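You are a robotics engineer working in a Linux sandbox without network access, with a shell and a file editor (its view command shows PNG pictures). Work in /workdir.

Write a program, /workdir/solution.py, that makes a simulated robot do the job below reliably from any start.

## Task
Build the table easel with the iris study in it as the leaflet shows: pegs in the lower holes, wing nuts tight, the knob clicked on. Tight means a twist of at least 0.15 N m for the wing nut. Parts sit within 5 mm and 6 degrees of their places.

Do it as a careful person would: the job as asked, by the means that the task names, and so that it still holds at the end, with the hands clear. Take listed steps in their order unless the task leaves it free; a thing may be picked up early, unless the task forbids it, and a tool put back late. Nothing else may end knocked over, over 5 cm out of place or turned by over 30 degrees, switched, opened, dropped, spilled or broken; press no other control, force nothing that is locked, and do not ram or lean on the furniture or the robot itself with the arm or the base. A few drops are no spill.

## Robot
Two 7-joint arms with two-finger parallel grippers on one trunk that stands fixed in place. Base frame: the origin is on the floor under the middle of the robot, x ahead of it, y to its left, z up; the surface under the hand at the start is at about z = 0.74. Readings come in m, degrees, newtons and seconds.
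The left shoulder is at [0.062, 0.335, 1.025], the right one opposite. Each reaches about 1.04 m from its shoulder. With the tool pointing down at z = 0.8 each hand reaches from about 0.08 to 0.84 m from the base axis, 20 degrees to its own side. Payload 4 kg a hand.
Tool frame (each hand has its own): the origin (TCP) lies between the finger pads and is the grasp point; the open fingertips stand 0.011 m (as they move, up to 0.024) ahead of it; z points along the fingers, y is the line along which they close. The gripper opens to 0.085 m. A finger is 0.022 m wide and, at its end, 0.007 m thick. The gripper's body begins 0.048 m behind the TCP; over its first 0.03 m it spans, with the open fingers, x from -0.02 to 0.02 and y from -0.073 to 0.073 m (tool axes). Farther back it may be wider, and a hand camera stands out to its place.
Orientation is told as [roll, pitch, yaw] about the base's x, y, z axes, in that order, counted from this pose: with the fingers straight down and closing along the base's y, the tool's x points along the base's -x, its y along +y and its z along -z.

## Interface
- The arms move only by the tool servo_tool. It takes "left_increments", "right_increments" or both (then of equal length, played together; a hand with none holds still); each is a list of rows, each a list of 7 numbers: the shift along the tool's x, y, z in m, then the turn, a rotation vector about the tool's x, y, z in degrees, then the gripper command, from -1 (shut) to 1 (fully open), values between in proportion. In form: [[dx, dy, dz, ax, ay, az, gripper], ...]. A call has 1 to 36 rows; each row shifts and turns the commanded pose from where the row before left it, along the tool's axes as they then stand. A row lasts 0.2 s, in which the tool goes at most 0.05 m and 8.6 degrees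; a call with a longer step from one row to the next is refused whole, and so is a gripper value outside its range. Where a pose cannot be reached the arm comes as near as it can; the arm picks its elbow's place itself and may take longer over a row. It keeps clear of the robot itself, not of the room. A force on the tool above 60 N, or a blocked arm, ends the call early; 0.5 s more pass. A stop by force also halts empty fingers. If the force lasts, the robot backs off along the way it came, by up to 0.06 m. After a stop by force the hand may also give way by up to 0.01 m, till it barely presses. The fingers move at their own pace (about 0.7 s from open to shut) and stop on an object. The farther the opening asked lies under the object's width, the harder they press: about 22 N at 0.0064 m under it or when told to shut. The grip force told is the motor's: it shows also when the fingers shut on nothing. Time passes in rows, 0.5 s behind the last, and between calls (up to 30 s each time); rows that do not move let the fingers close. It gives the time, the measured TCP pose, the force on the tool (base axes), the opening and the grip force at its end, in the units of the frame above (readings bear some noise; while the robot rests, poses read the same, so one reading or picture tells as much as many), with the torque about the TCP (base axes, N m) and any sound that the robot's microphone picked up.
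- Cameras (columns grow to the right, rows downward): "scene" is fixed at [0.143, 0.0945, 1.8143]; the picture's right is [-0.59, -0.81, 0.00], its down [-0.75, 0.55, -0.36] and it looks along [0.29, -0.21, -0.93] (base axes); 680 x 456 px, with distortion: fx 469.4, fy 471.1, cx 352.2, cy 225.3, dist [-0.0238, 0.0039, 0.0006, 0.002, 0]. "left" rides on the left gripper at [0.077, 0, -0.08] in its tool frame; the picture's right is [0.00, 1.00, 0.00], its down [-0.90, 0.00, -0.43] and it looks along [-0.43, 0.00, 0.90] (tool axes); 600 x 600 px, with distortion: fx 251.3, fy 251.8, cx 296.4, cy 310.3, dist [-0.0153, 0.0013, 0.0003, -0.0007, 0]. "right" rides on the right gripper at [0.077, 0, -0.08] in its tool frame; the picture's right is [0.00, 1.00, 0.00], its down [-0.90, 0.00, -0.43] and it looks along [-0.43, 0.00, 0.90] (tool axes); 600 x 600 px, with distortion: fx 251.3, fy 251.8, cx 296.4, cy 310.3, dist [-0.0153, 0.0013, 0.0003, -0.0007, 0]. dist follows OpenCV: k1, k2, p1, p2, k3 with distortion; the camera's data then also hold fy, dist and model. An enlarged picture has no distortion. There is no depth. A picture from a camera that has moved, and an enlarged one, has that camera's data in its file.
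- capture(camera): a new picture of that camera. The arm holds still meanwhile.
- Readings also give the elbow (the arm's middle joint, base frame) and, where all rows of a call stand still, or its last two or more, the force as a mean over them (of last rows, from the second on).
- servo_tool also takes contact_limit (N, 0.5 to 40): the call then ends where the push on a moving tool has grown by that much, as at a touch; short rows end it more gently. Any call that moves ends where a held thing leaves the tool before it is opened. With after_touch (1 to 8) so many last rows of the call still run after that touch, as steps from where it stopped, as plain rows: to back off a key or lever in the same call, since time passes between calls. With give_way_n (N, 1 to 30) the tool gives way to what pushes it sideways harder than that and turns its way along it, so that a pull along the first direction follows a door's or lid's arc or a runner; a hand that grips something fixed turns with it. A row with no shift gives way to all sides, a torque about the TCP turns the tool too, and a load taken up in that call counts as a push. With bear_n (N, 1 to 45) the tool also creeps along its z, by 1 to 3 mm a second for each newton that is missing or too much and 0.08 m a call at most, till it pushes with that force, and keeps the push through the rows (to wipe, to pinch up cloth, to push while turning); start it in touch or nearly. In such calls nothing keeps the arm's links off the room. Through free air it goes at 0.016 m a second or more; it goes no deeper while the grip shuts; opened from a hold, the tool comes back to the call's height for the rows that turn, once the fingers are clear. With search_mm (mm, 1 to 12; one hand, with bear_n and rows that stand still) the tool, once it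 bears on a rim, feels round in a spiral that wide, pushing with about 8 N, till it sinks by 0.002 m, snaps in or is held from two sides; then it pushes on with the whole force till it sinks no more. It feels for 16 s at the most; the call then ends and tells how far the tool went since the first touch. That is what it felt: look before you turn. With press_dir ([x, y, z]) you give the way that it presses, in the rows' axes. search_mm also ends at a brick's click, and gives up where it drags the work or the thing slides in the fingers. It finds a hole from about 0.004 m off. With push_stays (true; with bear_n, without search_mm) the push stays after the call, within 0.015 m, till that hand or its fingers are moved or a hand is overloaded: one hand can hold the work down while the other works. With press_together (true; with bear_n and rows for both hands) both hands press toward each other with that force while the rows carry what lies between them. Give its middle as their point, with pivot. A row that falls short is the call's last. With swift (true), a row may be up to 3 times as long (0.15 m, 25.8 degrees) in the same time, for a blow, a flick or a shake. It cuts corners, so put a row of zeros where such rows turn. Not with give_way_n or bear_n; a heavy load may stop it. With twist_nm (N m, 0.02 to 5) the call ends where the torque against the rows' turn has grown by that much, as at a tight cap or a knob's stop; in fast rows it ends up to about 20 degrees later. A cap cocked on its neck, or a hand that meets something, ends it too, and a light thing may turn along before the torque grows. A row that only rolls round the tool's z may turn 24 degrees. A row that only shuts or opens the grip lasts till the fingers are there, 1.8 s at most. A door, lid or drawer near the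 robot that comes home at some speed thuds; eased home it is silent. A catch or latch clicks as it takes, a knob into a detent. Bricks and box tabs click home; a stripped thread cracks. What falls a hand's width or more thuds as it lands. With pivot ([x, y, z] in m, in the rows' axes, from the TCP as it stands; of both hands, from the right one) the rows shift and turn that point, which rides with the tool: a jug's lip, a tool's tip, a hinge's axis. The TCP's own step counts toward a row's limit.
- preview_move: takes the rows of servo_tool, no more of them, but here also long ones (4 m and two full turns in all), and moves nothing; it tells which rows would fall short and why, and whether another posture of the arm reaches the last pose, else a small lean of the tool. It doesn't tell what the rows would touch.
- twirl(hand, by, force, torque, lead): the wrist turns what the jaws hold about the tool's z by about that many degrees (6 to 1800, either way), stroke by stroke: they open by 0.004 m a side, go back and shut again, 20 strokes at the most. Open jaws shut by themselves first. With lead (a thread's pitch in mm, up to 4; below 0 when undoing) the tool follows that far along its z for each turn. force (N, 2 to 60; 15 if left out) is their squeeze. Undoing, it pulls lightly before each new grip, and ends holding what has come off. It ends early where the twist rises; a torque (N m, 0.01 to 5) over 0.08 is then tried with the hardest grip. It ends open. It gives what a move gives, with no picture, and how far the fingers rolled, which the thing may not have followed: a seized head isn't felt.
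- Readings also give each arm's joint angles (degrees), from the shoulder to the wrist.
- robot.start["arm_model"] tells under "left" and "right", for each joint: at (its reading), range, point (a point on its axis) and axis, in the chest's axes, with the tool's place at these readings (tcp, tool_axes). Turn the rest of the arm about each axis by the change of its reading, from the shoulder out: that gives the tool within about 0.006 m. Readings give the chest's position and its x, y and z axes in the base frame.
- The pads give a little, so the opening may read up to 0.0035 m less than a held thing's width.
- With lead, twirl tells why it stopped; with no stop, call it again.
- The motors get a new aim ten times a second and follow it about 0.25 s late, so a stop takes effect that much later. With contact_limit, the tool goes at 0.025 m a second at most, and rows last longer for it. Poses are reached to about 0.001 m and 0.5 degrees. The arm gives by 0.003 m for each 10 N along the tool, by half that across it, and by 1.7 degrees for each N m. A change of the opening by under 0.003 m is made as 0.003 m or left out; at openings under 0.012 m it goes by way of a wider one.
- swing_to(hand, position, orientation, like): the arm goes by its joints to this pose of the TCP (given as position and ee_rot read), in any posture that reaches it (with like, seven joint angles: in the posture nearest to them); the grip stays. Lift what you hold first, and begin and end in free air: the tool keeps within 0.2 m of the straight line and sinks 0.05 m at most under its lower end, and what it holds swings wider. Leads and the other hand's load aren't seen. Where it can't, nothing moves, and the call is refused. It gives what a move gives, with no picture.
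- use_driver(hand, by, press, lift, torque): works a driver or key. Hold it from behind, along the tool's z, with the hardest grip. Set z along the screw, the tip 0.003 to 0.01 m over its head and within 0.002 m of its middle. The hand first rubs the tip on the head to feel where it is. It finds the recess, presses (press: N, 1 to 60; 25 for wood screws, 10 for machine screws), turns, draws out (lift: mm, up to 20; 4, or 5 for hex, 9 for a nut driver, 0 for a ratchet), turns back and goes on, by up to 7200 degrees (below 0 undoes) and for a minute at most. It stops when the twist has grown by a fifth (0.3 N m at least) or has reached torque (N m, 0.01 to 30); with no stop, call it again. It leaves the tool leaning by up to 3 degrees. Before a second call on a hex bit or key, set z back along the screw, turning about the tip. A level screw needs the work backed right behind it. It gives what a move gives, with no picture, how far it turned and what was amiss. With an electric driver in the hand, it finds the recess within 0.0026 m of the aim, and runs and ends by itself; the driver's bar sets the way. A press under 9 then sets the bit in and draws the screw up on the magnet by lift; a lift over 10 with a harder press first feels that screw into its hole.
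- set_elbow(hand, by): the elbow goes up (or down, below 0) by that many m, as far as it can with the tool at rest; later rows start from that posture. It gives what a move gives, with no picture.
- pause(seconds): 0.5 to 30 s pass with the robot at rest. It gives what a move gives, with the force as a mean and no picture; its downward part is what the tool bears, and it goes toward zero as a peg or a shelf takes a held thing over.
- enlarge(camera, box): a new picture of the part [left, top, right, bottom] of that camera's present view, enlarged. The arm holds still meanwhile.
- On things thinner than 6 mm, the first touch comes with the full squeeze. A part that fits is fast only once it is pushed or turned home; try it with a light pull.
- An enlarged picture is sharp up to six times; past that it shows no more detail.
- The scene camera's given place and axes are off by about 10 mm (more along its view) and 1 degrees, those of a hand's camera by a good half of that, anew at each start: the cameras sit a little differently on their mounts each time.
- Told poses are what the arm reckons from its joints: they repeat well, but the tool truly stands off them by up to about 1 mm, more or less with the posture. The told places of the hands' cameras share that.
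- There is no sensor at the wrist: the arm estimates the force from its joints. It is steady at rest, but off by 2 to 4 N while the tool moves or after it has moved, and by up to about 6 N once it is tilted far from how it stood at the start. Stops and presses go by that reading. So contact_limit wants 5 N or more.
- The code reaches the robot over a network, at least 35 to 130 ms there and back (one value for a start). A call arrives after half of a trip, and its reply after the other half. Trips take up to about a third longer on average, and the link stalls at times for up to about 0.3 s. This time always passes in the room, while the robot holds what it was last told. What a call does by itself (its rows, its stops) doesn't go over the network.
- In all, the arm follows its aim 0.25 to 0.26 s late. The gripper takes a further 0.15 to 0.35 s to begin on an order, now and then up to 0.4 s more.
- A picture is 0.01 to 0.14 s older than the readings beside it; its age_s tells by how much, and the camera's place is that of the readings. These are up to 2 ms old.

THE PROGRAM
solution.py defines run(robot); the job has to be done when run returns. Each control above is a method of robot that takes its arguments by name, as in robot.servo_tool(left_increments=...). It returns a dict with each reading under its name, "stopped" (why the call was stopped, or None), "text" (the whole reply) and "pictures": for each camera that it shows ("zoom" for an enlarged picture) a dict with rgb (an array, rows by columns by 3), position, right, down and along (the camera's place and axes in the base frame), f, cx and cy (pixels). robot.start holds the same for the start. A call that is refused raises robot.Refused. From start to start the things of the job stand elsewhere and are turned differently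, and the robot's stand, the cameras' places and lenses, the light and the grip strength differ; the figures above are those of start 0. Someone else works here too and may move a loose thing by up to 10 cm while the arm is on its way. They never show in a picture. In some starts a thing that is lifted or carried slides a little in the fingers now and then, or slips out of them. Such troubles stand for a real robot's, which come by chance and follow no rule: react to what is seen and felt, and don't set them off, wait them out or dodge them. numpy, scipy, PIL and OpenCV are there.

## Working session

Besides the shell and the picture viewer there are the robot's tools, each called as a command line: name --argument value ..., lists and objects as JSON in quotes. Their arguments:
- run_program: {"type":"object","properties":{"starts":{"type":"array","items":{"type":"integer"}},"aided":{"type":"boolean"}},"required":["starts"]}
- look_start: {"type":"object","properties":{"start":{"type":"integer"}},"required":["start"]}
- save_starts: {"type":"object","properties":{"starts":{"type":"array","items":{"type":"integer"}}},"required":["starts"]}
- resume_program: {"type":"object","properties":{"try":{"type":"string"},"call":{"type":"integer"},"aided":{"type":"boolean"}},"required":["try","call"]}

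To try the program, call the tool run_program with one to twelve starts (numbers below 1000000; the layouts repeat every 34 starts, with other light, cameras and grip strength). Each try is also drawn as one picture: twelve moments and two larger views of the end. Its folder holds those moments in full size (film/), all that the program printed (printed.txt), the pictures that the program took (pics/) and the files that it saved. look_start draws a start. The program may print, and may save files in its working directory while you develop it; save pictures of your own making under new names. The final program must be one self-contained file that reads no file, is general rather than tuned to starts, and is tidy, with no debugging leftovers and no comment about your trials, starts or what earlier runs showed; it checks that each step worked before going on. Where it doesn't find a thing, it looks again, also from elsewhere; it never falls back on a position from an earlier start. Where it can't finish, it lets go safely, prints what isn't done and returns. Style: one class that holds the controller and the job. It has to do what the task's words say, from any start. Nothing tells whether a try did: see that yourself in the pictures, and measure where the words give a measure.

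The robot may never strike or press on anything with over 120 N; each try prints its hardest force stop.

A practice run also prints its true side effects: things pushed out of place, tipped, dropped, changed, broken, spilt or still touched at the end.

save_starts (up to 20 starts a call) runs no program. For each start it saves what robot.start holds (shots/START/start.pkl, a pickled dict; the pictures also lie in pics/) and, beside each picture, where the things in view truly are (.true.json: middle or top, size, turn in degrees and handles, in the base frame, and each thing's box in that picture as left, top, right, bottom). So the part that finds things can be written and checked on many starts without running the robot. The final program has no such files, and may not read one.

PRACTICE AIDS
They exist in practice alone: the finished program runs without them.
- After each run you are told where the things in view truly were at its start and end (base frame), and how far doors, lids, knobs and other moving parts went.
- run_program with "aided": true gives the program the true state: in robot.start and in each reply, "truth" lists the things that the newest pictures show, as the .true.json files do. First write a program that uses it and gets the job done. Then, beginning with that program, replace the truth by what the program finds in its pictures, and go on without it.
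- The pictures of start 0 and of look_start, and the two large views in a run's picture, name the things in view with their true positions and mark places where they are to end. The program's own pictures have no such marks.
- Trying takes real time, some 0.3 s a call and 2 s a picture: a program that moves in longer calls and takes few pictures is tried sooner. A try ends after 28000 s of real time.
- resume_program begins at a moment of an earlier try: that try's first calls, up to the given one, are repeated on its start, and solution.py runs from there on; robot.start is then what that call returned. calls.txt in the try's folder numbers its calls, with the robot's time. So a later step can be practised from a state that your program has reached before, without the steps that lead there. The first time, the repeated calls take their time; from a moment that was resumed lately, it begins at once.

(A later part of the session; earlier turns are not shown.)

```bash
cd /workdir; cat src/t_job.py src/p_look.py src/r_survey.py
```

```text
    # ------------------------------------------------------------ the job

    def advance(self):
        """Does the next thing that brings the easel on."""
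        if self.done and not self.built()[-1].fast:
            part, self.unsure = self.built()[-1], True
            (self.tighten if part.name == 'nut' else self.click_on)(part)
            self.unsure = False
            return
        name = LEAFLET[self.done].name
        if any(part.last is not None for part in self.missing()) or all(part.name != name for part in self.loose()):
            self.search()
        if all(part.name != name for part in self.loose()):
            raise Trouble(f'the {name} is not to be found')
        if self.site is None:
            self.choose_site()
            return
        move = self.plan()
        if move.tool is None:
            self.shove(move)
            return
        self.pick(move)
        if move.step and self.done:
            self.clicked, self.unsure = False, True
            self.seat(move)
            self.unsure = False
        else:
            self.lay(move.hand, move.goal, move.tool, move.place, move.lean)
            if move.step:
                self.enter(move.part)
                self.site = move.part.pose
        move.part.shunned = []

    def back_off(self):
        """Draws the hands out of where they are, and lays what they hold back where it came from."""
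        for hand in self.hands:
            way, hand.escape = hand.escape, []
            if way and hand.load is None and self.reading(hand, 'gripper_force') > 1:
                self.set_jaws(hand, self.reading(hand, 'opening') + FINGER_ROOM)
            if not all(self.push(hand, pose) < 0.012 for pose in way) and hand.load is not None:
                part = hand.load
                self.let_go(hand, -LIFT * hand.aim[:3, 2])
                self.lose(part)
            if hand.load is not None:
                self.lay(hand, hand.origin.pose, inverse(hand.origin.pose) @ hand.origin.tool, hand.origin.joints)

    def set_down(self, hand):
        """Lowers what a hand still holds till it touches, and lets go of it there."""
        if hand.load is not None:
            self.push(hand, moved(hand.aim, (self.height - hand.aim[2, 3]) * UP))
            self.let_go(hand, LIFT * UP)

    def relocate(self, views):
        """Finds the easel in the views, wherever near its site it has been shoved; tells how well it shows."""
        spots = plane_grid(self.site[:3, 3], 0.12, 0.003).reshape(-1, 3)
        yaws, starts = heading(self.site[:3, 0]) + np.arange(-36, 37, 1.5), []
        for view, (part, step) in itertools.product(views, zip(self.built()[:3], LEAFLET)):
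            stuff = foreground(view, part.sort.tone, (), self.height)
            places = best_places(view, stuff, outline_of(part.sort, step.seat), spots, yaws, 2)
            starts += [inverse(self.site) @ place for place, _ in places]
        self.level()
        return self.refit(views, self.built(), self.site, (4, 4, 1, 0, 0, 3), starts, 0.006).share

    def review(self):
        """Looks at the easel from two sides, to tell whether its last part has left it or the next has fallen in."""
        height = max(self.centre(part)[2] for part in self.built())
        views = self.look_around(self.hands, np.array([*self.site[:2, 3], (height + self.height) / 2]), 0.3, [(20, 40)] * 2)
        self.unsure = False
        if not views:
            return
        if self.relocate(views) < 0.5 and self.done == 1:
            self.lose(self.parts[0])
            self.site, self.done = None, 0
        elif self.done > 1 and not self.is_seated(views):
            self.lose(self.built()[-1])
            self.done -= 1
        elif self.done < len(LEAFLET):
            step = LEAFLET[self.done]
            for part in [part for part in self.missing() if part.name == step.name][:1]:
                guess = Record(sort=part.sort, pose=self.target(step) @ step.seat)
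                result = self.adjust(views, [([guess], guess.pose, PLAY[part.name])], 0.003)
                if result.count > 20 and result.share > 0.7:
                    part.pose, part.last = result.poses[id(guess)], None
                    self.enter(part)

    def is_finished(self):
        return self.done == len(LEAFLET) and self.parts[-1].fast

    def build(self):
        """Builds the easel; after a trouble it backs off, looks again and goes on."""
        troubles, tasks = [0] * (len(LEAFLET) + 1), [self.survey]
        while (tasks or not self.is_finished()) and max(troubles) < 10:
            task = tasks.pop(0) if tasks else self.advance
            try:
                task()
            except Exception as trouble:
                print(f'With {self.done} parts in place: {trouble}.')
                troubles[self.done] += 1
                tasks = [self.back_off] + [self.survey] * ('unseen' in self.fixtures) + [self.review] * self.unsure

    def finish(self):
        """Lets go of everything, clears the hands away and tells what is not done."""
        for hand, task in itertools.product(self.hands, (lambda _: self.back_off(), self.set_down, self.park)):
            try:
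                task(hand)
            except Exception as trouble:
                print(f'While clearing away: {trouble}.')
        undone = [part.name for number, part in enumerate(self.parts) if number >= self.done or not part.fast]
        print('Not done: ' + ', '.join(undone) + '.' if undone else 'The easel is built.')


def run(robot):
    builder = EaselBuilder(robot)
    builder.build()
    builder.finish()

    # ------------------------------------------------------------ measuring in pictures

    def picture(self, hand, points=None, margin=12):
        """A new view from a hand's camera (from the scene camera for no hand), enlarged round the points."""
        lens = hand.lens if hand else self.scene
        mount = hand.mount if hand else self.scene_mount
        lens.pose = (self.tool(hand) @ hand.camera if hand else lens.told) @ mount
        size = lens.size
        if points is not None:
            uv = np.clip(project(lens, points), 0, size - 1)
            share = float(np.clip(((np.ptp(uv, axis=0) + 2 * margin) / size).max(), 1 / 5, 1))
        if points is None or share > 0.9:
            view = make_view(self.call('capture', camera=lens.camera)['pictures'][lens.camera], lens.camera)
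        else:
            low = np.clip((uv.min(0) + uv.max(0) - share * size) / 2, 0, size * (1 - share))
            box = np.concatenate([low, low + share * size]).astype(int).tolist()
            view = make_view(self.call('enlarge', camera=lens.camera, box=box)['pictures']['zoom'], lens.camera)
        view.hand, view.pose = hand, view.told @ mount
        if hand:
            hand.pictures += 1
            hand.camera = between(hand.camera, inverse(self.tool(hand)) @ view.told, 1 / hand.pictures)
            view.tool = view.told @ inverse(hand.camera)
        view.blockers = [(CHEST[None], np.eye(4), 0.0)]
        for each in self.hands:
            boxes = hand_boxes(float(self.reading(each, 'opening')))
            view.blockers += ([(boxes[:9], self.tool(each), 0.0)] if each is hand
                              else as_blockers(self.arm_boxes(each), -0.008))
        return view

    def adjust(self, views, groups, reach, shown=None, cover=None, without=None):
        """Fits groups of parts to the views; each group is (parts, pivot, spreads in mm and degrees).

        The result tells the new poses, and for each part how many samples were in sight and matched.
        reach is how far off, in metres, the parts may appear at first.
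        """
        parts = list({id(part): part for members, _, _ in groups for part in members}.values())
        spreads = np.array([spread for _, _, spread in groups], float) * ([MM] * 3 + [np.pi / 180] * 3)
        free, starts = spreads > 0, [view.pose for view in views]
        pivots = [(pivot, inverse(pivot)) for _, pivot, _ in groups]
        poses = {}

        def arrange(numbers):
            sixes = np.zeros(spreads.shape)
            sixes[free] = numbers
            poses.update({id(part): part.pose for part in parts})
            for (members, _, _), (pivot, back), six in zip(groups[::-1], pivots[::-1], sixes[::-1]):
                motion = pivot @ nudge(six) @ back
                poses.update({id(part): motion @ poses[id(part)] for part in members})
            return [(part, view, start, part.sort.form, poses[id(part)]) for view, start in zip(views, starts)
                    for part in shown or parts]

        def others(part, _):
            return [(each.sort.form.solids, poses.get(id(each), each.pose), -0.0004) for each in self.parts
                    if each is not part and each is not without and each.pose is not None
                    and np.linalg.norm(each.pose[:3, 3] - part.pose[:3, 3]) < 0.35]

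        near = np.median([np.linalg.norm(apply(p.pose, p.sort.form.middle) - starts[0][:3, 3]) for p in shown or parts])
        widest = float(np.clip(reach * views[0].f / near, 3, 30))
        reaches = [r for r in (widest, widest / 2, widest / 4) if r > 3] + [3, 2]
        result = fit(arrange, spreads[free] if cover is None else cover + np.diag(spreads[free] ** 2), reaches, others)
        sights = arrange(result.numbers)
        result.poses = {key: rigid(pose) for key, pose in poses.items()}
        result.seen = {id(part): (0, 0.0) for part in parts}
        for (part, *_), (count, share) in zip(sights, result.support):
            before = result.seen[id(part)]
            result.seen[id(part)] = (before[0] + count, (before[0] * before[1] + count * share) / max(before[0] + count, 1))
        return result

    def accept(self, result):
        """Takes over the poses that a fit has found."""
        for part in self.parts:
            part.pose = result.poses.get(id(part), part.pose)
        if self.done:
            self.site = self.parts[0].pose

    def refit(self, views, parts, pivot, spread, starts, reach):
        """Fits a rigid group of parts from where it is thought to be and from other starts, and keeps what fits best."""
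        homes, best = [part.pose for part in parts], None
        for start in [np.eye(4), *starts]:
            for part, home in zip(parts, homes):
                part.pose = pivot @ start @ inverse(pivot) @ home
            result = self.adjust(views, [(parts, pivot @ start, spread)], reach)
            result.score = result.count * (result.share - 0.4)
            if best is None or result.score > best.score + 3 + 0.1 * abs(best.score):
                best = result
        self.accept(best)
        return best

    # ------------------------------------------------------------ surveying the room

    def resting_place(self, hand):
        """A pose and posture beside the trunk in which the arm hides little of the table from the scene camera."""
        side, choices = np.sign(hand.arm.shoulder[1]), []
        watched = apply(inverse(self.scene.pose), plane_grid(self.middle, 0.45, 0.03))
        for angle in (15, 40, 65, 90):
            place = hand.arm.shoulder + apply(turn('z', side * angle), (0.33, 0, 0.09))
            poses = np.array([pose_from_reading(place, (0, 0, side * (angle + yaw))) for yaw in (-30, 10, 50, 90)])
            joints = postures(hand.arm, poses)
            cost = strain(hand.arm, joints) + np.abs(np.nan_to_num(joints) - self.joints(hand)).max(2) / 300
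            for i, k in zip(*np.unravel_index(np.argsort(cost, None)[:4], cost.shape)):
                if np.isfinite(cost[i, k]):
                    mask = silhouette(self.scene, as_blockers(self.arm_boxes(hand, joints[i, k]), 0.0))
                    hides = np.nanmean(look_up(self.scene, mask, watched))
                    choices.append(Record(pose=poses[i], joints=joints[i, k],
                                          cost=cost[i, k] + 12 * hides + abs(angle - 30) / 150))
        return min(choices, key=lambda choice: choice.cost)

    def park(self, hand):
        if apart(self.tool(hand), hand.rest.pose)[0] > 0.02:
            self.travel(hand, hand.rest.pose, hand.rest.joints)

    def bring(self, hand, pose, joints):
        """Takes a hand to a pose over the table, with the other one out of the way."""
        self.park(self.other(hand))
        self.travel(hand, pose, joints)

    def read_room(self, view):
        """Finds the table's edges and the leaflet in a view; tells whether they showed well."""
        corner, lengths = table_corner(view, self.middle, np.arange(-60, 91))
        spots = plane_grid(self.middle, 0.7, 0.01).reshape(-1, 3)
        local = apply(inverse(corner), spots)
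        yaws = heading(corner[:3, 0]) - 90 + np.arange(-36, 37, 2.0)
        board, score = best_places(view, tone_map(view, 'paper') / 0.25, board_outline(),
                                   spots[(local[:, 0] > 0.25) & (local[:, 1] < -0.1)], yaws, 1)[0]
        depth = apply(inverse(corner), board[:3, 3])[0] + 0.19
        self.table = Record(pose=corner, depth=depth)
        self.fixtures['leaflet'] = np.concatenate([placed(block(440, (-8, 30), (-10, 310))[None], board @ BOARD_LEAN)[0],
                                                   placed(block(440, (60, 260), (0, 100))[None], board)[0]])
        self.fixtures['wall'] = placed(block((0, 500), 3000, (-700, 1500))[None], corner @ shift(depth))[0]
        return lengths[0] > 0.25 and lengths[1] > 0.1 and score > 0.5

    def stuff(self, view, tone, without=None):
        """The map of a view that shows where there is such stuff, with the things that are known blanked out."""
        if tone not in view.maps:
            view.maps[tone] = foreground(view, tone, as_blockers(self.fixtures['leaflet'], -0.005), self.height)
        covered = silhouette(view, as_blockers(self.fixtures.get('rack', ()), -0.002))
        for part in self.parts:
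            if part is not without and part.pose is not None:
                if view.maps.get(id(part), [None])[0] is not part.pose:
                    view.maps[id(part)] = part.pose, silhouette(view, [(part.sort.form.solids, part.pose, -0.001)])
                covered |= view.maps[id(part)][1]
        return np.where(covered, np.nan, view.maps[tone])

    def guesses(self, view, name, any_way):
        """Yields the poses in which the outline of a kind of part shows on the table in a view."""
        sort = KINDS[name]
        stuff, points = self.stuff(view, sort.tone), plane_grid(self.middle, 0.75, 0.003)
        for rest in sort.rests if any_way else sort.rests[:1]:
            rest = moved(rest, RACK_FLOOR * UP) if name == 'study' and rest[2, 2] > 0.9 else rest
            outline = outline_of(sort, rest)
            tops = apply(inverse(view.pose), points + outline.points[:, :2, 2].max() * UP)
            spots = points[ndimage.binary_dilation(look_up(view, stuff, tops) > 0.4, iterations=4)]
            spots = spots[self.within(spots) > 0]
            pace = np.clip(np.degrees(0.007 / np.ptp(outline.points[..., :2], axis=(0, 1)).max()), 2, 15)
            yaws = np.arange(0, 360 if sort.small else 180, pace)
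            for place, score in best_places(view, stuff, outline, spots, yaws, 6) if len(spots) else ():
                if score > 0.35:
                    yield place @ rest
                    yield flipped(sort, place @ rest)

    def rated(self, name, pose, views, sag=0.0, without=None):
        """A part fitted to the views from this pose on, with a mark up to 1 for how well it shows in the best two."""
        sort = KINDS[name]
        guess = Record(name=name, sort=sort, pose=pose)
        spread = (3, 3, sag, 0, 0, min(0.4 / np.ptp(sort.form.bounds, axis=1).max(), 12))
        result = self.adjust(views, [([guess], shift(*self.centre(guess)), spread)], 0.005, without=without)
        guess.pose, marks = result.poses[id(guess)], []
        outline = outline_of(sort, guess.pose)
        for view, (count, share) in zip(views, result.support):
            contrast, sight = stands_out(view, self.stuff(view, sort.tone, without), outline)
            if count > 8 and sight > 0.45:
                marks.append(0.6 * share + 0.4 * contrast - 0.3 * max(0.8 - sight, 0))
        guess.mark, guess.sighted, guess.share = float(np.mean(sorted(marks)[-2:] or [0])), bool(marks), result.share
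        sight = self.centre(guess) - views[0].pose[:3, 3]
        guess.pose = moved(guess.pose, sight * (pose[2, 3] - guess.pose[2, 3]) / sight[2])
        return guess

    def is_reversed(self, part, views):
        """Whether the views show a lying part the other way round than it is thought to be."""
        if part.name == 'study':
            return sum(painted(view, part.pose) for view in views) < -0.1
        other, matched = flipped(part.sort, part.pose), []
        if part.sort.small or min(apart(part.pose @ alike, other)[1] for alike in part.sort.alike) < 20:
            return False
        for pose in (part.pose, other):
            guess = Record(sort=part.sort, pose=pose)
            result = self.adjust(views, [([guess], pose, (0.01, 0, 0, 0, 0, 0))], 0.0, without=part)
            matched.append(result.count * (result.share - 0.3))
        return matched[1] > matched[0] + 2

    def detect(self, view, views, least, any_way=False, sag=0.0):
        """Looks in a view for the parts that are missing, the large ones first, and takes those that the views bear out."""
        for small in (False, True):
            names = {part.name for part in self.missing() if part.sort.small == small}
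            found = [self.rated(name, pose, [view], sag) for name in sorted(names) for pose in self.guesses(view, name, any_way)]
            found = [self.rated(guess.name, guess.pose, views, sag) for guess in found if guess.mark > least - 0.12]
            for guess, (name, place) in itertools.product(found, self.mirages):
                guess.mark -= 0.1 * (guess.name == name and np.linalg.norm(self.centre(guess) - place) < 0.008)
            for guess in sorted(found, key=lambda guess: -guess.mark):
                part = next((part for part in self.missing() if part.name == guess.name), None)
                taken = np.concatenate([hull_at(each.sort, each.pose) for each in self.parts
                                        if each.pose is not None] + [self.fixtures['leaflet']])
                if part and guess.mark > least and clearance(placed(guess.sort.form.hull, guess.pose), taken)[0] > -0.003:
                    part.pose, part.last = guess.pose, None
                    if self.is_reversed(part, views):
                        part.pose = flipped(part.sort, part.pose)
                    if part.name == 'study' and 'rack' not in self.fixtures:
                        self.fixtures['rack'] = placed(RACK[None], part.pose)[0]

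    def find_room(self):
        """Looks till the table's edges and the leaflet show well, and returns the view that shows them."""
        for hand in (None, None, *self.hands):
            spot = hand and self.viewpoint([hand], self.middle, 0.5, (), (20, 40))
            if spot:
                self.bring(hand, spot.pose, spot.joints)
            view = self.picture(hand)
            if self.read_room(view):
                return view
        raise Trouble('the table and the leaflet cannot be made out')

    def survey(self):
        """Finds the table, the leaflet and the parts, and how the cameras sit on their mounts."""
        self.fixtures['unseen'] = placed(block((250, 1500), 3000, (0, 940))[None], np.eye(4))[0]
        for hand in self.hands:
            hand.rest = self.resting_place(hand)
        for hand in self.hands:
            self.park(hand)
        overview = self.find_room()
        self.fixtures['unseen'] = placed(block((250, 1500), 3000, (0, 880))[None], np.eye(4))[0]
        tiles = [self.picture(None, apply(self.table.pose @ shift(0.22, y), corners(block(480, 420, (0, 50)))))
                 for y in (-0.17, -0.42, -0.67)]
        views = []
        for hand in self.hands:
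            out = (self.middle - hand.arm.shoulder) * (1, 1, 0)
            point = self.middle - unit(out) * max(np.linalg.norm(out) - 0.58, 0)
            views += self.look_around([hand], point, 0.33, ((0, 20), (0, 20), (40,)))
        for view in views:
            if sum(not part.sort.small for part in self.loose()) < 4:
                self.detect(view, [view], 0.7, sag=8)
        if sum(not part.sort.small for part in self.loose()) < 3:
            raise Trouble('too few parts are in sight')
        self.calibrate(views + tiles, True)
        for part in self.loose():
            self.lose(part)
        self.fixtures.pop('rack', None)
        overview.pose = overview.told @ (overview.hand.mount if overview.hand else self.scene_mount)
        self.read_room(overview)
        for least, view in itertools.product((0.75, 0.65), tiles + views):
            self.detect(view, views + tiles, least)
        self.calibrate(views + tiles, False)
        self.search()
        del self.fixtures['unseen']

    def outlooks(self, near):
        """Yields views from one place after another, first of the table round a point and then of all the rest."""
        for hand in self.hands:
            if apart(self.tool(hand), hand.rest.pose)[0] > 0.02:
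                yield self.picture(hand)
        for hand in self.hands:
            self.park(hand)
        yield self.picture(None, near + corners(block(400, 400, (0, 50))))
        yield from self.look_around(self.hands, near, 0.3, ((0, 20), (20, 40)))
        points = apply(self.table.pose, [(x, y, 0) for x in (0.12, 0.36) for y in np.arange(-0.12, -1.0, -0.22)])
        points = sorted(points, key=lambda point: np.linalg.norm(point - near))
        for hand in self.hands:
            self.park(hand)
        for point in points:
            yield self.picture(None, point + corners(block(340, 340, (0, 50))))
        for point in points:
            yield from self.look_around(self.hands, point, 0.3)

    def search(self):
        """Looks for the missing parts, in whatever way they may lie."""
        if not self.missing():
            return
        near = next((part.last for part in self.missing() if part.last is not None), self.middle)
        views = []
        for view in self.outlooks(np.array([*near[:2], self.height])):
            views = [view, *views[:3]]
            self.detect(view, views, 0.72 if len(views) < 4 else 0.66, any_way=True)
            if not self.missing():
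                return
        self.mirages = []
        for part in self.missing():
            part.last = None

    def verify(self, view, parts, least):
        """Takes the loose parts that a view should show and doesn't for lost, and measures those seen from close by."""
        for part in parts:
            guess = self.rated(part.name, part.pose, [view], without=part)
            if guess.sighted and guess.mark < least:
                self.lose(part)
            elif view.hand and (guess.mark > 0.65 or not guess.sighted and guess.share > 0.7):
                part.pose = guess.pose

    def look_over(self, hand, part):
        """Measures a lying part and its neighbours from close by, and makes sure that it is still there."""
        view = self.picture(hand, apply(part.pose, corners(part.sort.form.bounds + (-0.025, 0.025))))
        near = [each for each in self.loose() if each is not part
                and clearance(hull_at(each.sort, each.pose)[None], hull_at(part.sort, part.pose))[0] < 0.04]
        guesses = [self.rated(part.name, pose, [view], without=part) for pose in lookalikes(part.sort, part.pose)]
        guess = max(guesses, key=lambda guess: guess.share + 0.05 * (guess is guesses[0]))
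        if (guess.mark if guess.sighted else guess.share) < 0.5:
            self.disbelieve(part)
            raise Trouble(f'the {part.name} is not where it was')
        part.pose = guess.pose
        if guess is not guesses[0]:
            raise Trouble(f'the {part.name} has rolled')
        if self.is_reversed(part, [view]):
            part.pose = flipped(part.sort, part.pose)
            raise Trouble(f'the {part.name} lies the other way round')
        self.verify(view, near, 0.35)

    def glance(self):
        """Makes sure with the scene camera that nobody has moved a loose part."""
        parts = self.loose()
        points = np.concatenate([apply(part.pose, corners(part.sort.form.bounds)) for part in parts])
        self.verify(self.picture(None, points), parts, 0.3)
        if len(self.loose()) < len(parts):
            raise Trouble('a part is not where it was')
```

```bash
cd /workdir; cat src/c_vision.py src/e_find.py
```

```text
# ---------------------------------------------------------------- pictures

def make_view(picture, camera):
    """A picture without distortion, with its camera's told pose."""
    image = picture['rgb']
    f, centre = float(picture['f']), np.array([picture['cx'], picture['cy']], float)
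    if picture.get('dist') is not None:
        lens = np.array([[f, 0, centre[0]], [0, picture.get('fy', f), centre[1]], [0, 0, 1]])
        ideal = np.array([[f, 0, centre[0]], [0, f, centre[1]], [0, 0, 1]])
        image = cv2.undistort(image, lens, np.asarray(picture['dist'], float), None, ideal)
    axes = np.stack([picture['right'], picture['down'], picture['along']], 1)
    told = frame(Rotation.from_matrix(axes).as_matrix(), picture['position'])
    return Record(camera=camera, image=image, f=f, centre=centre, told=told, pose=told,
                  size=np.array(image.shape[1::-1]), blockers=[], maps={})


def pixels(view, seen):
    """Pixels of points that are given in the camera's frame."""
    return view.centre + view.f * seen[..., :2] / np.maximum(seen[..., 2:], 1e-3)


def project(view, points):
    return pixels(view, apply(inverse(view.pose), points))


def on_plane(view, uv, height):
    uv = np.asarray(uv, float)
    rays = np.concatenate([(uv - view.centre) / view.f, np.ones(uv.shape[:-1] + (1,))], -1) @ view.pose[:3, :3].T
    return view.pose[:3, 3] + rays * ((height - view.pose[2, 3]) / np.minimum(rays[..., 2:], -1e-6))


def hidden(points, eye, boxes, slack):
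    """Whether any of the boxes, made smaller by slack, lies between each point and the eye."""
    if not len(boxes) or not len(points):
        return np.zeros(len(points), bool)
    way = eye - points
    way = np.where(np.abs(way) < 1e-9, 1e-9, way)[:, None]
    a = (boxes[:, :, 0] + slack - points[:, None]) / way
    b = (boxes[:, :, 1] - slack - points[:, None]) / way
    enter, leave = np.minimum(a, b).max(2), np.maximum(a, b).min(2)
    return ((enter < leave) & (leave > 0) & (enter < 1)).any(1)


def edge_table(form, eye):
    """The shape's edges and the outlines of its rods as seen from the eye, fillets allowed for."""
    start, end, first, second = form.start, form.end, form.first, form.second
    sight = unit(eye - (start + end) / 2)
    a, b = (first * sight).sum(1), (second * sight).sum(1)
    facing = np.where(form.convex, np.maximum(a, b) > 0.03, np.minimum(a, b) > 0.03)
    outline = form.convex & (np.minimum(a, b) <= 0)
    facing &= form.sharp | outline
    out = unit(np.cross(end - start, sight))
    out *= np.sign((out * (first + second)).sum(1))[:, None]
    offset = form.radius[:, None] * (np.where(outline[:, None], out, unit(first + second)) - first - second)
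    start, end = start + offset, end + offset
    for x, y, z0, z1, radius in form.rods:
        to = (eye - (x, y, 0)) * (1, 1, 0)
        near = min(radius / max(np.linalg.norm(to), 1e-6), 1.0)
        for side in (-1, 1):
            normal = near * unit(to) + side * np.sqrt(1 - near ** 2) * np.cross(UP, unit(to))
            start = np.vstack([start, (x, y, z0) + radius * normal])
            end = np.vstack([end, (x, y, z1) + radius * normal])
            facing, outline, out = np.append(facing, near < 0.5), np.append(outline, True), np.vstack([out, normal])
    return start, end, facing, outline, out


def edge_samples(view, form, pose, others=(), gap=7.0):
    """Points on the edges of a shape that the view shows; others are (boxes, pose, slack) in the way."""
    to_camera = inverse(view.pose) @ pose
    eye = inverse(to_camera)[:3, 3]
    start, end, facing, outline, out = edge_table(form, eye)
    depth = np.maximum(np.minimum(apply(to_camera, start)[:, 2], apply(to_camera, end)[:, 2]), 0.05)
    across = np.linalg.norm(np.cross(end - start, unit(eye - (start + end) / 2)), axis=1)
    spread = np.cumsum(np.minimum(view.f * across / depth / gap, 150) * facing)
    count = np.diff(np.floor(spread + 0.5), prepend=0).astype(int)
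    edge = np.repeat(np.arange(len(start)), count)
    share = (np.arange(len(edge)) - np.repeat(np.cumsum(count) - count, count) + 0.5) / np.maximum(count[edge], 1)
    points = start[edge] + share[:, None] * (end - start)[edge]
    seen = apply(to_camera, points)
    uv = pixels(view, seen)
    keep = (seen[:, 2] > 0.02) & (uv > 4).all(1) & (uv < view.size - 5).all(1)
    keep[keep] = ~hidden(points[keep] + 0.0015 * unit(eye - points[keep]), eye, form.solids,
                         0.0001 + 0.4 * form.radius.max())
    for boxes, place, slack in (*others, *view.blockers):
        into = inverse(place) @ pose
        keep[keep] = ~hidden(apply(into, points[keep]), apply(into, eye), boxes, slack)
    edge, points, uv = edge[keep], points[keep], uv[keep]
    along = unit(pixels(view, apply(to_camera, points + 1e-4 * unit(end - start)[edge])) - uv)
    normal = along[:, ::-1] * (1, -1)
    normal *= np.where(((pixels(view, apply(to_camera, points + 1e-4 * out[edge])) - uv) * normal).sum(1) < 0,
                       -1, 1)[:, None]
    return Record(points=points, uv=uv, normal=normal, edge=edge, share=share[keep], outline=outline[edge])


def slopes(view):
    """The picture's gradients along its columns and rows, with the dark tones stretched."""
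    if not hasattr(view, 'slopes'):
        image = cv2.GaussianBlur(view.image.astype(np.float32), (0, 0), 0.7)
        image = 255 * ((image + 12) / 267) ** 0.75
        view.slopes = [cv2.Scharr(image, cv2.CV_32F, *d, scale=1 / 32) for d in ((1, 0), (0, 1))]
    return view.slopes


def edge_profiles(view, samples, reach):
    """How strong an edge the picture shows at each step across each sample."""
    steps = np.arange(-reach - 1, reach + 2)
    along = samples.normal[:, ::-1] * (-1, 1)
    total = np.zeros((2, len(along), len(steps), 3), np.float32)
    for side in (-1.5, 0, 1.5):
        at = ((samples.uv + side * along)[:, None] + steps[:, None] * samples.normal[:, None]).astype(np.float32)
        for k, slope in enumerate(slopes(view)):
            total[k] += cv2.remap(slope, at[..., 0], at[..., 1], cv2.INTER_LINEAR) / 3
    across, lengthwise = (np.linalg.norm(total[0] * d[:, None, :1] + total[1] * d[:, None, 1:], axis=2)
                          for d in (samples.normal, along))
    return steps, across, lengthwise


def edge_matches(view, samples, reach, keep=3):
    """For each sample the offsets and strengths of the best picture edges within reach pixels."""
    steps, across, lengthwise = edge_profiles(view, samples, reach)
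    before, here, after = across[:, :-2], across[:, 1:-1], across[:, 2:]
    peak = (here > before) & (here >= after) & (here > 2.5) & (here > 2 * lengthwise[:, 1:-1])
    offset = steps[1:-1] + 0.5 * (before - after) / np.minimum(before - 2 * here + after, -1e-6) * peak
    strength = peak * here / (here + 8)
    best = np.argsort(-strength * np.exp(-0.5 * (offset / reach) ** 2), 1)[:, :keep]
    return np.take_along_axis(offset, best, 1), np.take_along_axis(strength, best, 1)


def fit(arrange, spread, reaches, others, start=None):
    """Fits numbers with the given spreads (or covariance), so that the shapes' edges lie on the pictures' edges.

    arrange(numbers) lists (key, view, camera pose, shape, pose). reaches are the search widths,
    in pixels, of the rounds. The result holds the numbers, their uncertainty and, for each
    listed sight, the number of samples and the share of them that found an edge.
    """
    spread = np.linalg.cholesky(spread) if np.ndim(spread) == 2 else np.diag(spread)
    numbers = np.zeros(len(spread)) if start is None else np.linalg.solve(spread, start)
    information, support = np.eye(len(spread)), []

    def in_camera(x):
        return [inverse(camera) @ pose for _, _, camera, _, pose in arrange(spread @ x)]

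    for reach in reaches:
        sights, now = arrange(spread @ numbers), in_camera(numbers)
        probes = [in_camera(numbers + 1e-3 * e) for e in np.eye(len(spread))]
        rows, offsets, strengths, weights, owners = [], [], [], [], []
        for i, (key, view, camera, form, pose) in enumerate(sights):
            view.pose = camera
            samples = edge_samples(view, form, pose, others(key, view))
            if len(samples.uv) < 6:
                continue
            row = np.zeros((len(samples.uv), len(spread)))
            for k, probe in enumerate(probes):
                if np.abs(probe[i] - now[i]).max() > 1e-13:
                    row[:, k] = ((pixels(view, apply(probe[i], samples.points)) - samples.uv)
                                 * samples.normal).sum(1) / 1e-3
            offset, strength = edge_matches(view, samples, int(np.ceil(reach)))
            rows.append(row)
            offsets.append(offset)
            strengths.append(strength)
            weights.append(1 / (1 + np.bincount(samples.edge)[samples.edge] / 8))
            owners.append(np.full(len(row), i))
        if not rows:
            support = [(0, 0.0)] * len(sights)
            break
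        rows, offsets, strengths, weights, owners = map(np.concatenate, (rows, offsets, strengths, weights, owners))
        step = np.zeros(len(spread))
        for width in np.maximum(reach * np.array([0.6, 0.45, 0.35, 0.25, 0.2, 0.2]), 0.7):
            miss = offsets - (rows @ step)[:, None]
            belief = strengths / (1 + (miss / width) ** 2) ** 2
            pick = belief.argmax(1)[:, None]
            weight = weights * np.take_along_axis(belief, pick, 1)[:, 0] / width ** 2
            information = rows.T @ (rows * weight[:, None]) + np.eye(len(spread))
            step = np.linalg.solve(information, rows.T @ (weight * np.take_along_axis(offsets, pick, 1)[:, 0]) - numbers)
        numbers = numbers + step
        found = ((np.abs(offsets - (rows @ step)[:, None]) < 1.5) & (strengths > 0)).any(1)
        support = [(int((owners == i).sum()), float(found[owners == i].mean()) if (owners == i).any() else 0.0)
                   for i in range(len(sights))]
    cover = spread @ np.linalg.inv(information) @ spread.T
    count = sum(n for n, _ in support)
    return Record(numbers=spread @ numbers, cover=cover, error=np.sqrt(np.diag(cover)), support=support, count=count,
                  share=sum(n * s for n, s in support) / max(count, 1))


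# ---------------------------------------------------------------- finding things in a picture

TONES = {'light': 0.15, 'dark': -0.3, 'brass': 0.0, 'paper': 0.8}
BOARD = shape([block(420, (0, 3), (0, 297))])
BOARD_LEAN = turn('x', -30)


def silhouette(view, things):
    """The pixels that the things, each (boxes, pose, slack), cover."""
    mask = np.zeros(view.size[::-1], np.uint8)
    for boxes, pose, slack in things:
        for box in boxes:
            seen = apply(inverse(view.pose) @ pose, corners(np.linspace(box[:, 0] + slack, box[:, 1] - slack, 4, axis=1)))
            uv = np.clip(pixels(view, seen[seen[:, 2] > 0.01]), -1e4, 1e4)
            if len(uv) > 2:
                cv2.fillConvexPoly(mask, cv2.convexHull(uv.round().astype(np.int32)), 1)
    return mask > 0


def tone_map(view, tone, covered=()):
    """How much each pixel looks like this stuff rather than the grey table: its warmth and a share of its brightness."""
    image = cv2.GaussianBlur(view.image.astype(np.float32), (0, 0), 0.7) + 8
    tones = np.log(image[..., 0] / image[..., 2]) + TONES[tone] * np.log(image.mean(2))
    return np.where(silhouette(view, [*view.blockers, *covered]), np.nan, tones)


def foreground(view, tone, covered, height):
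    """From 0 where a pixel shows the bare table to 1 where it shows such stuff; NaN where it is covered."""
    tones = tone_map(view, tone, covered)
    width = int(0.1 * view.f / np.linalg.norm(on_plane(view, view.centre, height) - view.pose[:3, 3])) + 9
    smooth = cv2.medianBlur(np.nan_to_num(tones, nan=9), 5)
    bare = np.minimum(ndimage.grey_opening(smooth, width), np.percentile(smooth, 15) + 0.3)
    return np.clip((tones - bare - 0.12) / 0.28, 0, 1)


def look_up(view, image, seen):
    """The image's values at points that are given in the camera's frame; NaN outside of it."""
    uv = pixels(view, seen).astype(np.float32).reshape(-1, 2)
    rows = np.resize(uv, (len(uv) // 1000 + 1, 1000, 2))
    values = cv2.remap(np.asarray(image, np.float32), rows, None, cv2.INTER_NEAREST, borderValue=np.nan)
    return values.ravel()[:len(uv)].reshape(seen.shape[:-1])


def probes(points, sides):
    """Sets of two points on a thing and two beside it, in an order that goes round its sides; each side weighs alike."""
    sides = np.array(sides)
    counts = np.bincount(sides)[sides]
    rank = np.array([(sides[:i] == side).sum() for i, side in enumerate(sides)])
    order = np.argsort(rank, kind='stable')
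    return Record(points=np.array(points)[order], weights=1 / counts[order] / len(set(sides)))


def outline_of(sort, pose):
    """The probes round a part that lies in this pose."""
    upward = np.abs(pose[2, :3]).argmax()
    across = np.delete(np.arange(3), upward)
    boxes = sort.form.hull[:, [*across, upward]]
    boxes = boxes[np.ptp(boxes[:, :2], axis=2).min(1) > 0.0061]
    points, sides = [], []
    for (side, (axis, end)), box in itertools.product(enumerate(itertools.product((0, 1), (0, 1))), boxes):
        count = int(np.ptp(box[1 - axis]) / 0.022) + 2
        for share in 0.5 + ((0.25 + 0.618 * np.arange(count)) % 1 - 0.5) * (1 - 1 / count):
            rim, out = np.zeros(2), np.eye(2)[axis] * (2 * end - 1)
            rim[axis], rim[1 - axis] = box[axis, end], box[1 - axis, 0] + share * np.ptp(box[1 - axis])
            inner, outer = rim - (0.002 if sort.small else 0.003) * out, rim + 0.0035 * out
            under, beside = (boxes[((p > boxes[:, :2, 0] - 0.001) & (p < boxes[:, :2, 1] + 0.001)).all(1)]
                             for p in (inner, outer))
            if not len(beside):
                low, top = under[:, 2, 0].min(), under[:, 2, 1].max()
                points.append([(*inner, top - 0.003), (*inner, low + 0.003), (*outer, top), (*outer, low)])
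                sides.append(side)
    return probes(apply(pose, np.array(points)[..., np.argsort([*across, upward])]), sides)


def flipped(sort, pose):
    """The pose of a lying part, turned end for end within its outline."""
    points = apply(inverse(pose), outline_of(sort, pose).points).reshape(-1, 3)
    return about(apply(pose, (points.min(0) + points.max(0)) / 2), turn('z', 180)) @ pose


def lookalikes(sort, pose):
    """The pose of a lying part, and those in which it would lie only a little rolled."""
    rests = sorted(sort.rests, key=lambda rest: -rest[2, :3] @ pose[2, :3])
    return [pose @ inverse(rests[0]) @ rest for rest in rests if rest[2, :3] @ rests[0][2, :3] > 0.75]


def painted(view, pose):
    """Above 0 if the view shows the irises on the front of the study or none on its back; below 0 the other way round."""
    verdict, image = 0.0, view.image.astype(np.float32) + 8
    violet = np.where(silhouette(view, view.blockers), np.nan, np.log(image[..., 2] / image[..., 1]))
    x, z = np.meshgrid(np.linspace(-0.04, 0.04, 30), np.linspace(0.03, 0.135, 40))
    for side in (-1, 1):
        face = apply(inverse(view.pose) @ pose, np.stack([x, np.full(x.shape, side * 0.006), z], -1))
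        facing = -side * unit(face.mean((0, 1))) @ (inverse(view.pose) @ pose)[:3, 1]
        values = look_up(view, violet, face)
        if facing > 0.15 and np.isfinite(values).mean() > 0.7:
            verdict -= side * facing * np.clip((values > np.nanmedian(values) + 0.3).mean() / 0.04 - 1, -0.5, 1)
    return verdict


def board_outline():
    """The probes round the leaflet."""
    points, sides = [], []
    for side, out in enumerate(np.array([(0, 0, -1), (-1, 0, 0), (1, 0, 0), (0, 0, 1)])):
        for share in (np.arange(9) * 0.618 + 0.5) % 1 * 1.8 - 0.9:
            rim = BOARD.middle + (out + share * out[::-1]) * np.ptp(BOARD.bounds, axis=1) / 2
            points.append(apply(BOARD_LEAN, rim + np.array([[-0.012], [-0.012], [0.014], [0.014]]) * out))
            sides.append(side)
    return probes(points, sides)


def contrasts(values):
    """How well each probe stands out, up to 1; NaN where it is out of sight."""
    inner = np.fmin(values[..., 0], values[..., 1])
    return np.clip(inner - np.fmin(values[..., 2], values[..., 3]), -0.5, 1)


def stands_out(view, stuff, outline):
    """How well a thing's outline shows in a map of its stuff, and the share of it that is in sight."""
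    found = contrasts(look_up(view, stuff, apply(inverse(view.pose), outline.points)))
    sight = outline.weights @ np.isfinite(found)
    return float(outline.weights @ np.nan_to_num(found) / max(sight, 1e-6)), float(sight)


def best_places(view, stuff, outline, spots, yaws, count):
    """The poses, at the spots and headings, in which a thing's outline shows best in a map of its stuff, with scores."""
    to_camera = inverse(view.pose)
    turns = np.array([turn('z', yaw) for yaw in yaws])
    offsets = np.einsum('ij,njk,pqk->pnqi', to_camera[:3, :3], turns[:, :3, :3], outline.points).astype(np.float32)
    origins = apply(to_camera, spots).astype(np.float32)
    filled = sum(np.nan_to_num(look_up(view, stuff, origins[:, None] + offset[:, 0]), nan=0.6) for offset in offsets[:6])
    spot, yaw = np.divmod(np.argsort(-filled, None)[:max(filled.size // 6, 5000)], len(yaws))
    scores = np.zeros(len(spot))
    for k, (offset, weight) in enumerate(zip(offsets, outline.weights)):
        scores += weight * np.nan_to_num(contrasts(look_up(view, stuff, origins[spot, None] + offset[yaw])))
        if k % 4 == 3 or k == len(offsets) - 1:
            best = np.argsort(-scores)[:max(len(scores) // 5, 3000)]
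            spot, yaw, scores = spot[best], yaw[best], scores[best]
    places = []
    while len(scores) and len(places) < count:
        turned = (yaws[yaw] - yaws[yaw[0]] + 180) % 360 - 180
        near = (np.linalg.norm(spots[spot] - spots[spot[0]], axis=1) < 0.015) & (np.abs(turned) < 40)
        good = near & (scores > scores[0] - 0.03)
        places.append((shift(*spots[spot[good]].mean(0)) @ turn('z', yaws[yaw[0]] + turned[good].mean()), float(scores[0])))
        spot, yaw, scores = spot[~near], yaw[~near], scores[~near]
    return places


def plane_grid(middle, radius, pace):
    """A square of points round a point, at its height."""
    steps = np.arange(-int(radius / pace), int(radius / pace) + 1) * pace
    return middle + np.stack([*np.meshgrid(steps, steps, indexing='ij'), np.zeros((len(steps),) * 2)], -1)


def table_corner(view, middle, yaws, pace=0.005):
    """The pose of the table's front left corner, x toward the back, and how long its two edges were seen.

    They are the lines, at one of the headings, along which the grey top meets the warm floor.
    """
    points = plane_grid(middle, 0.9, pace)
    warmth = look_up(view, tone_map(view, 'brass'), apply(inverse(view.pose), points))
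    grey = np.nanpercentile(warmth[np.linalg.norm(points - middle, axis=2) < 0.3], 30)
    bare = np.where(np.isnan(warmth), np.nan, ndimage.grey_opening(np.nan_to_num(warmth - grey, nan=-9), 9))
    half, best = len(points) // 2, (0.0, np.eye(4), (0.0, 0.0))

    def votes(inside, outside):
        return np.nan_to_num(np.clip((outside - inside) / 0.4 - 0.5, 0, 1) * (np.abs(inside) < 0.4))

    for yaw in yaws:
        turned = cv2.warpAffine(bare, cv2.getRotationMatrix2D((half, half), -yaw, 1), bare.shape,
                                flags=cv2.INTER_NEAREST, borderValue=np.nan)
        fronts = ndimage.uniform_filter1d(votes(turned[4:half], turned[:half - 4]).sum(1), 3)
        front = fronts.argmax() + 2
        lefts = ndimage.uniform_filter1d(votes(turned[front:, half:-4], turned[front:, half + 4:]).sum(0), 3)
        corner = shift(*middle) @ turn('z', yaw) @ shift((front - half) * pace, (lefts.argmax() + 2) * pace)
        best = max(best, (fronts.max() + lefts.max(), corner, (fronts.max() * pace, lefts.max() * pace)),
                   key=lambda entry: entry[0])
    return best[1:]
```

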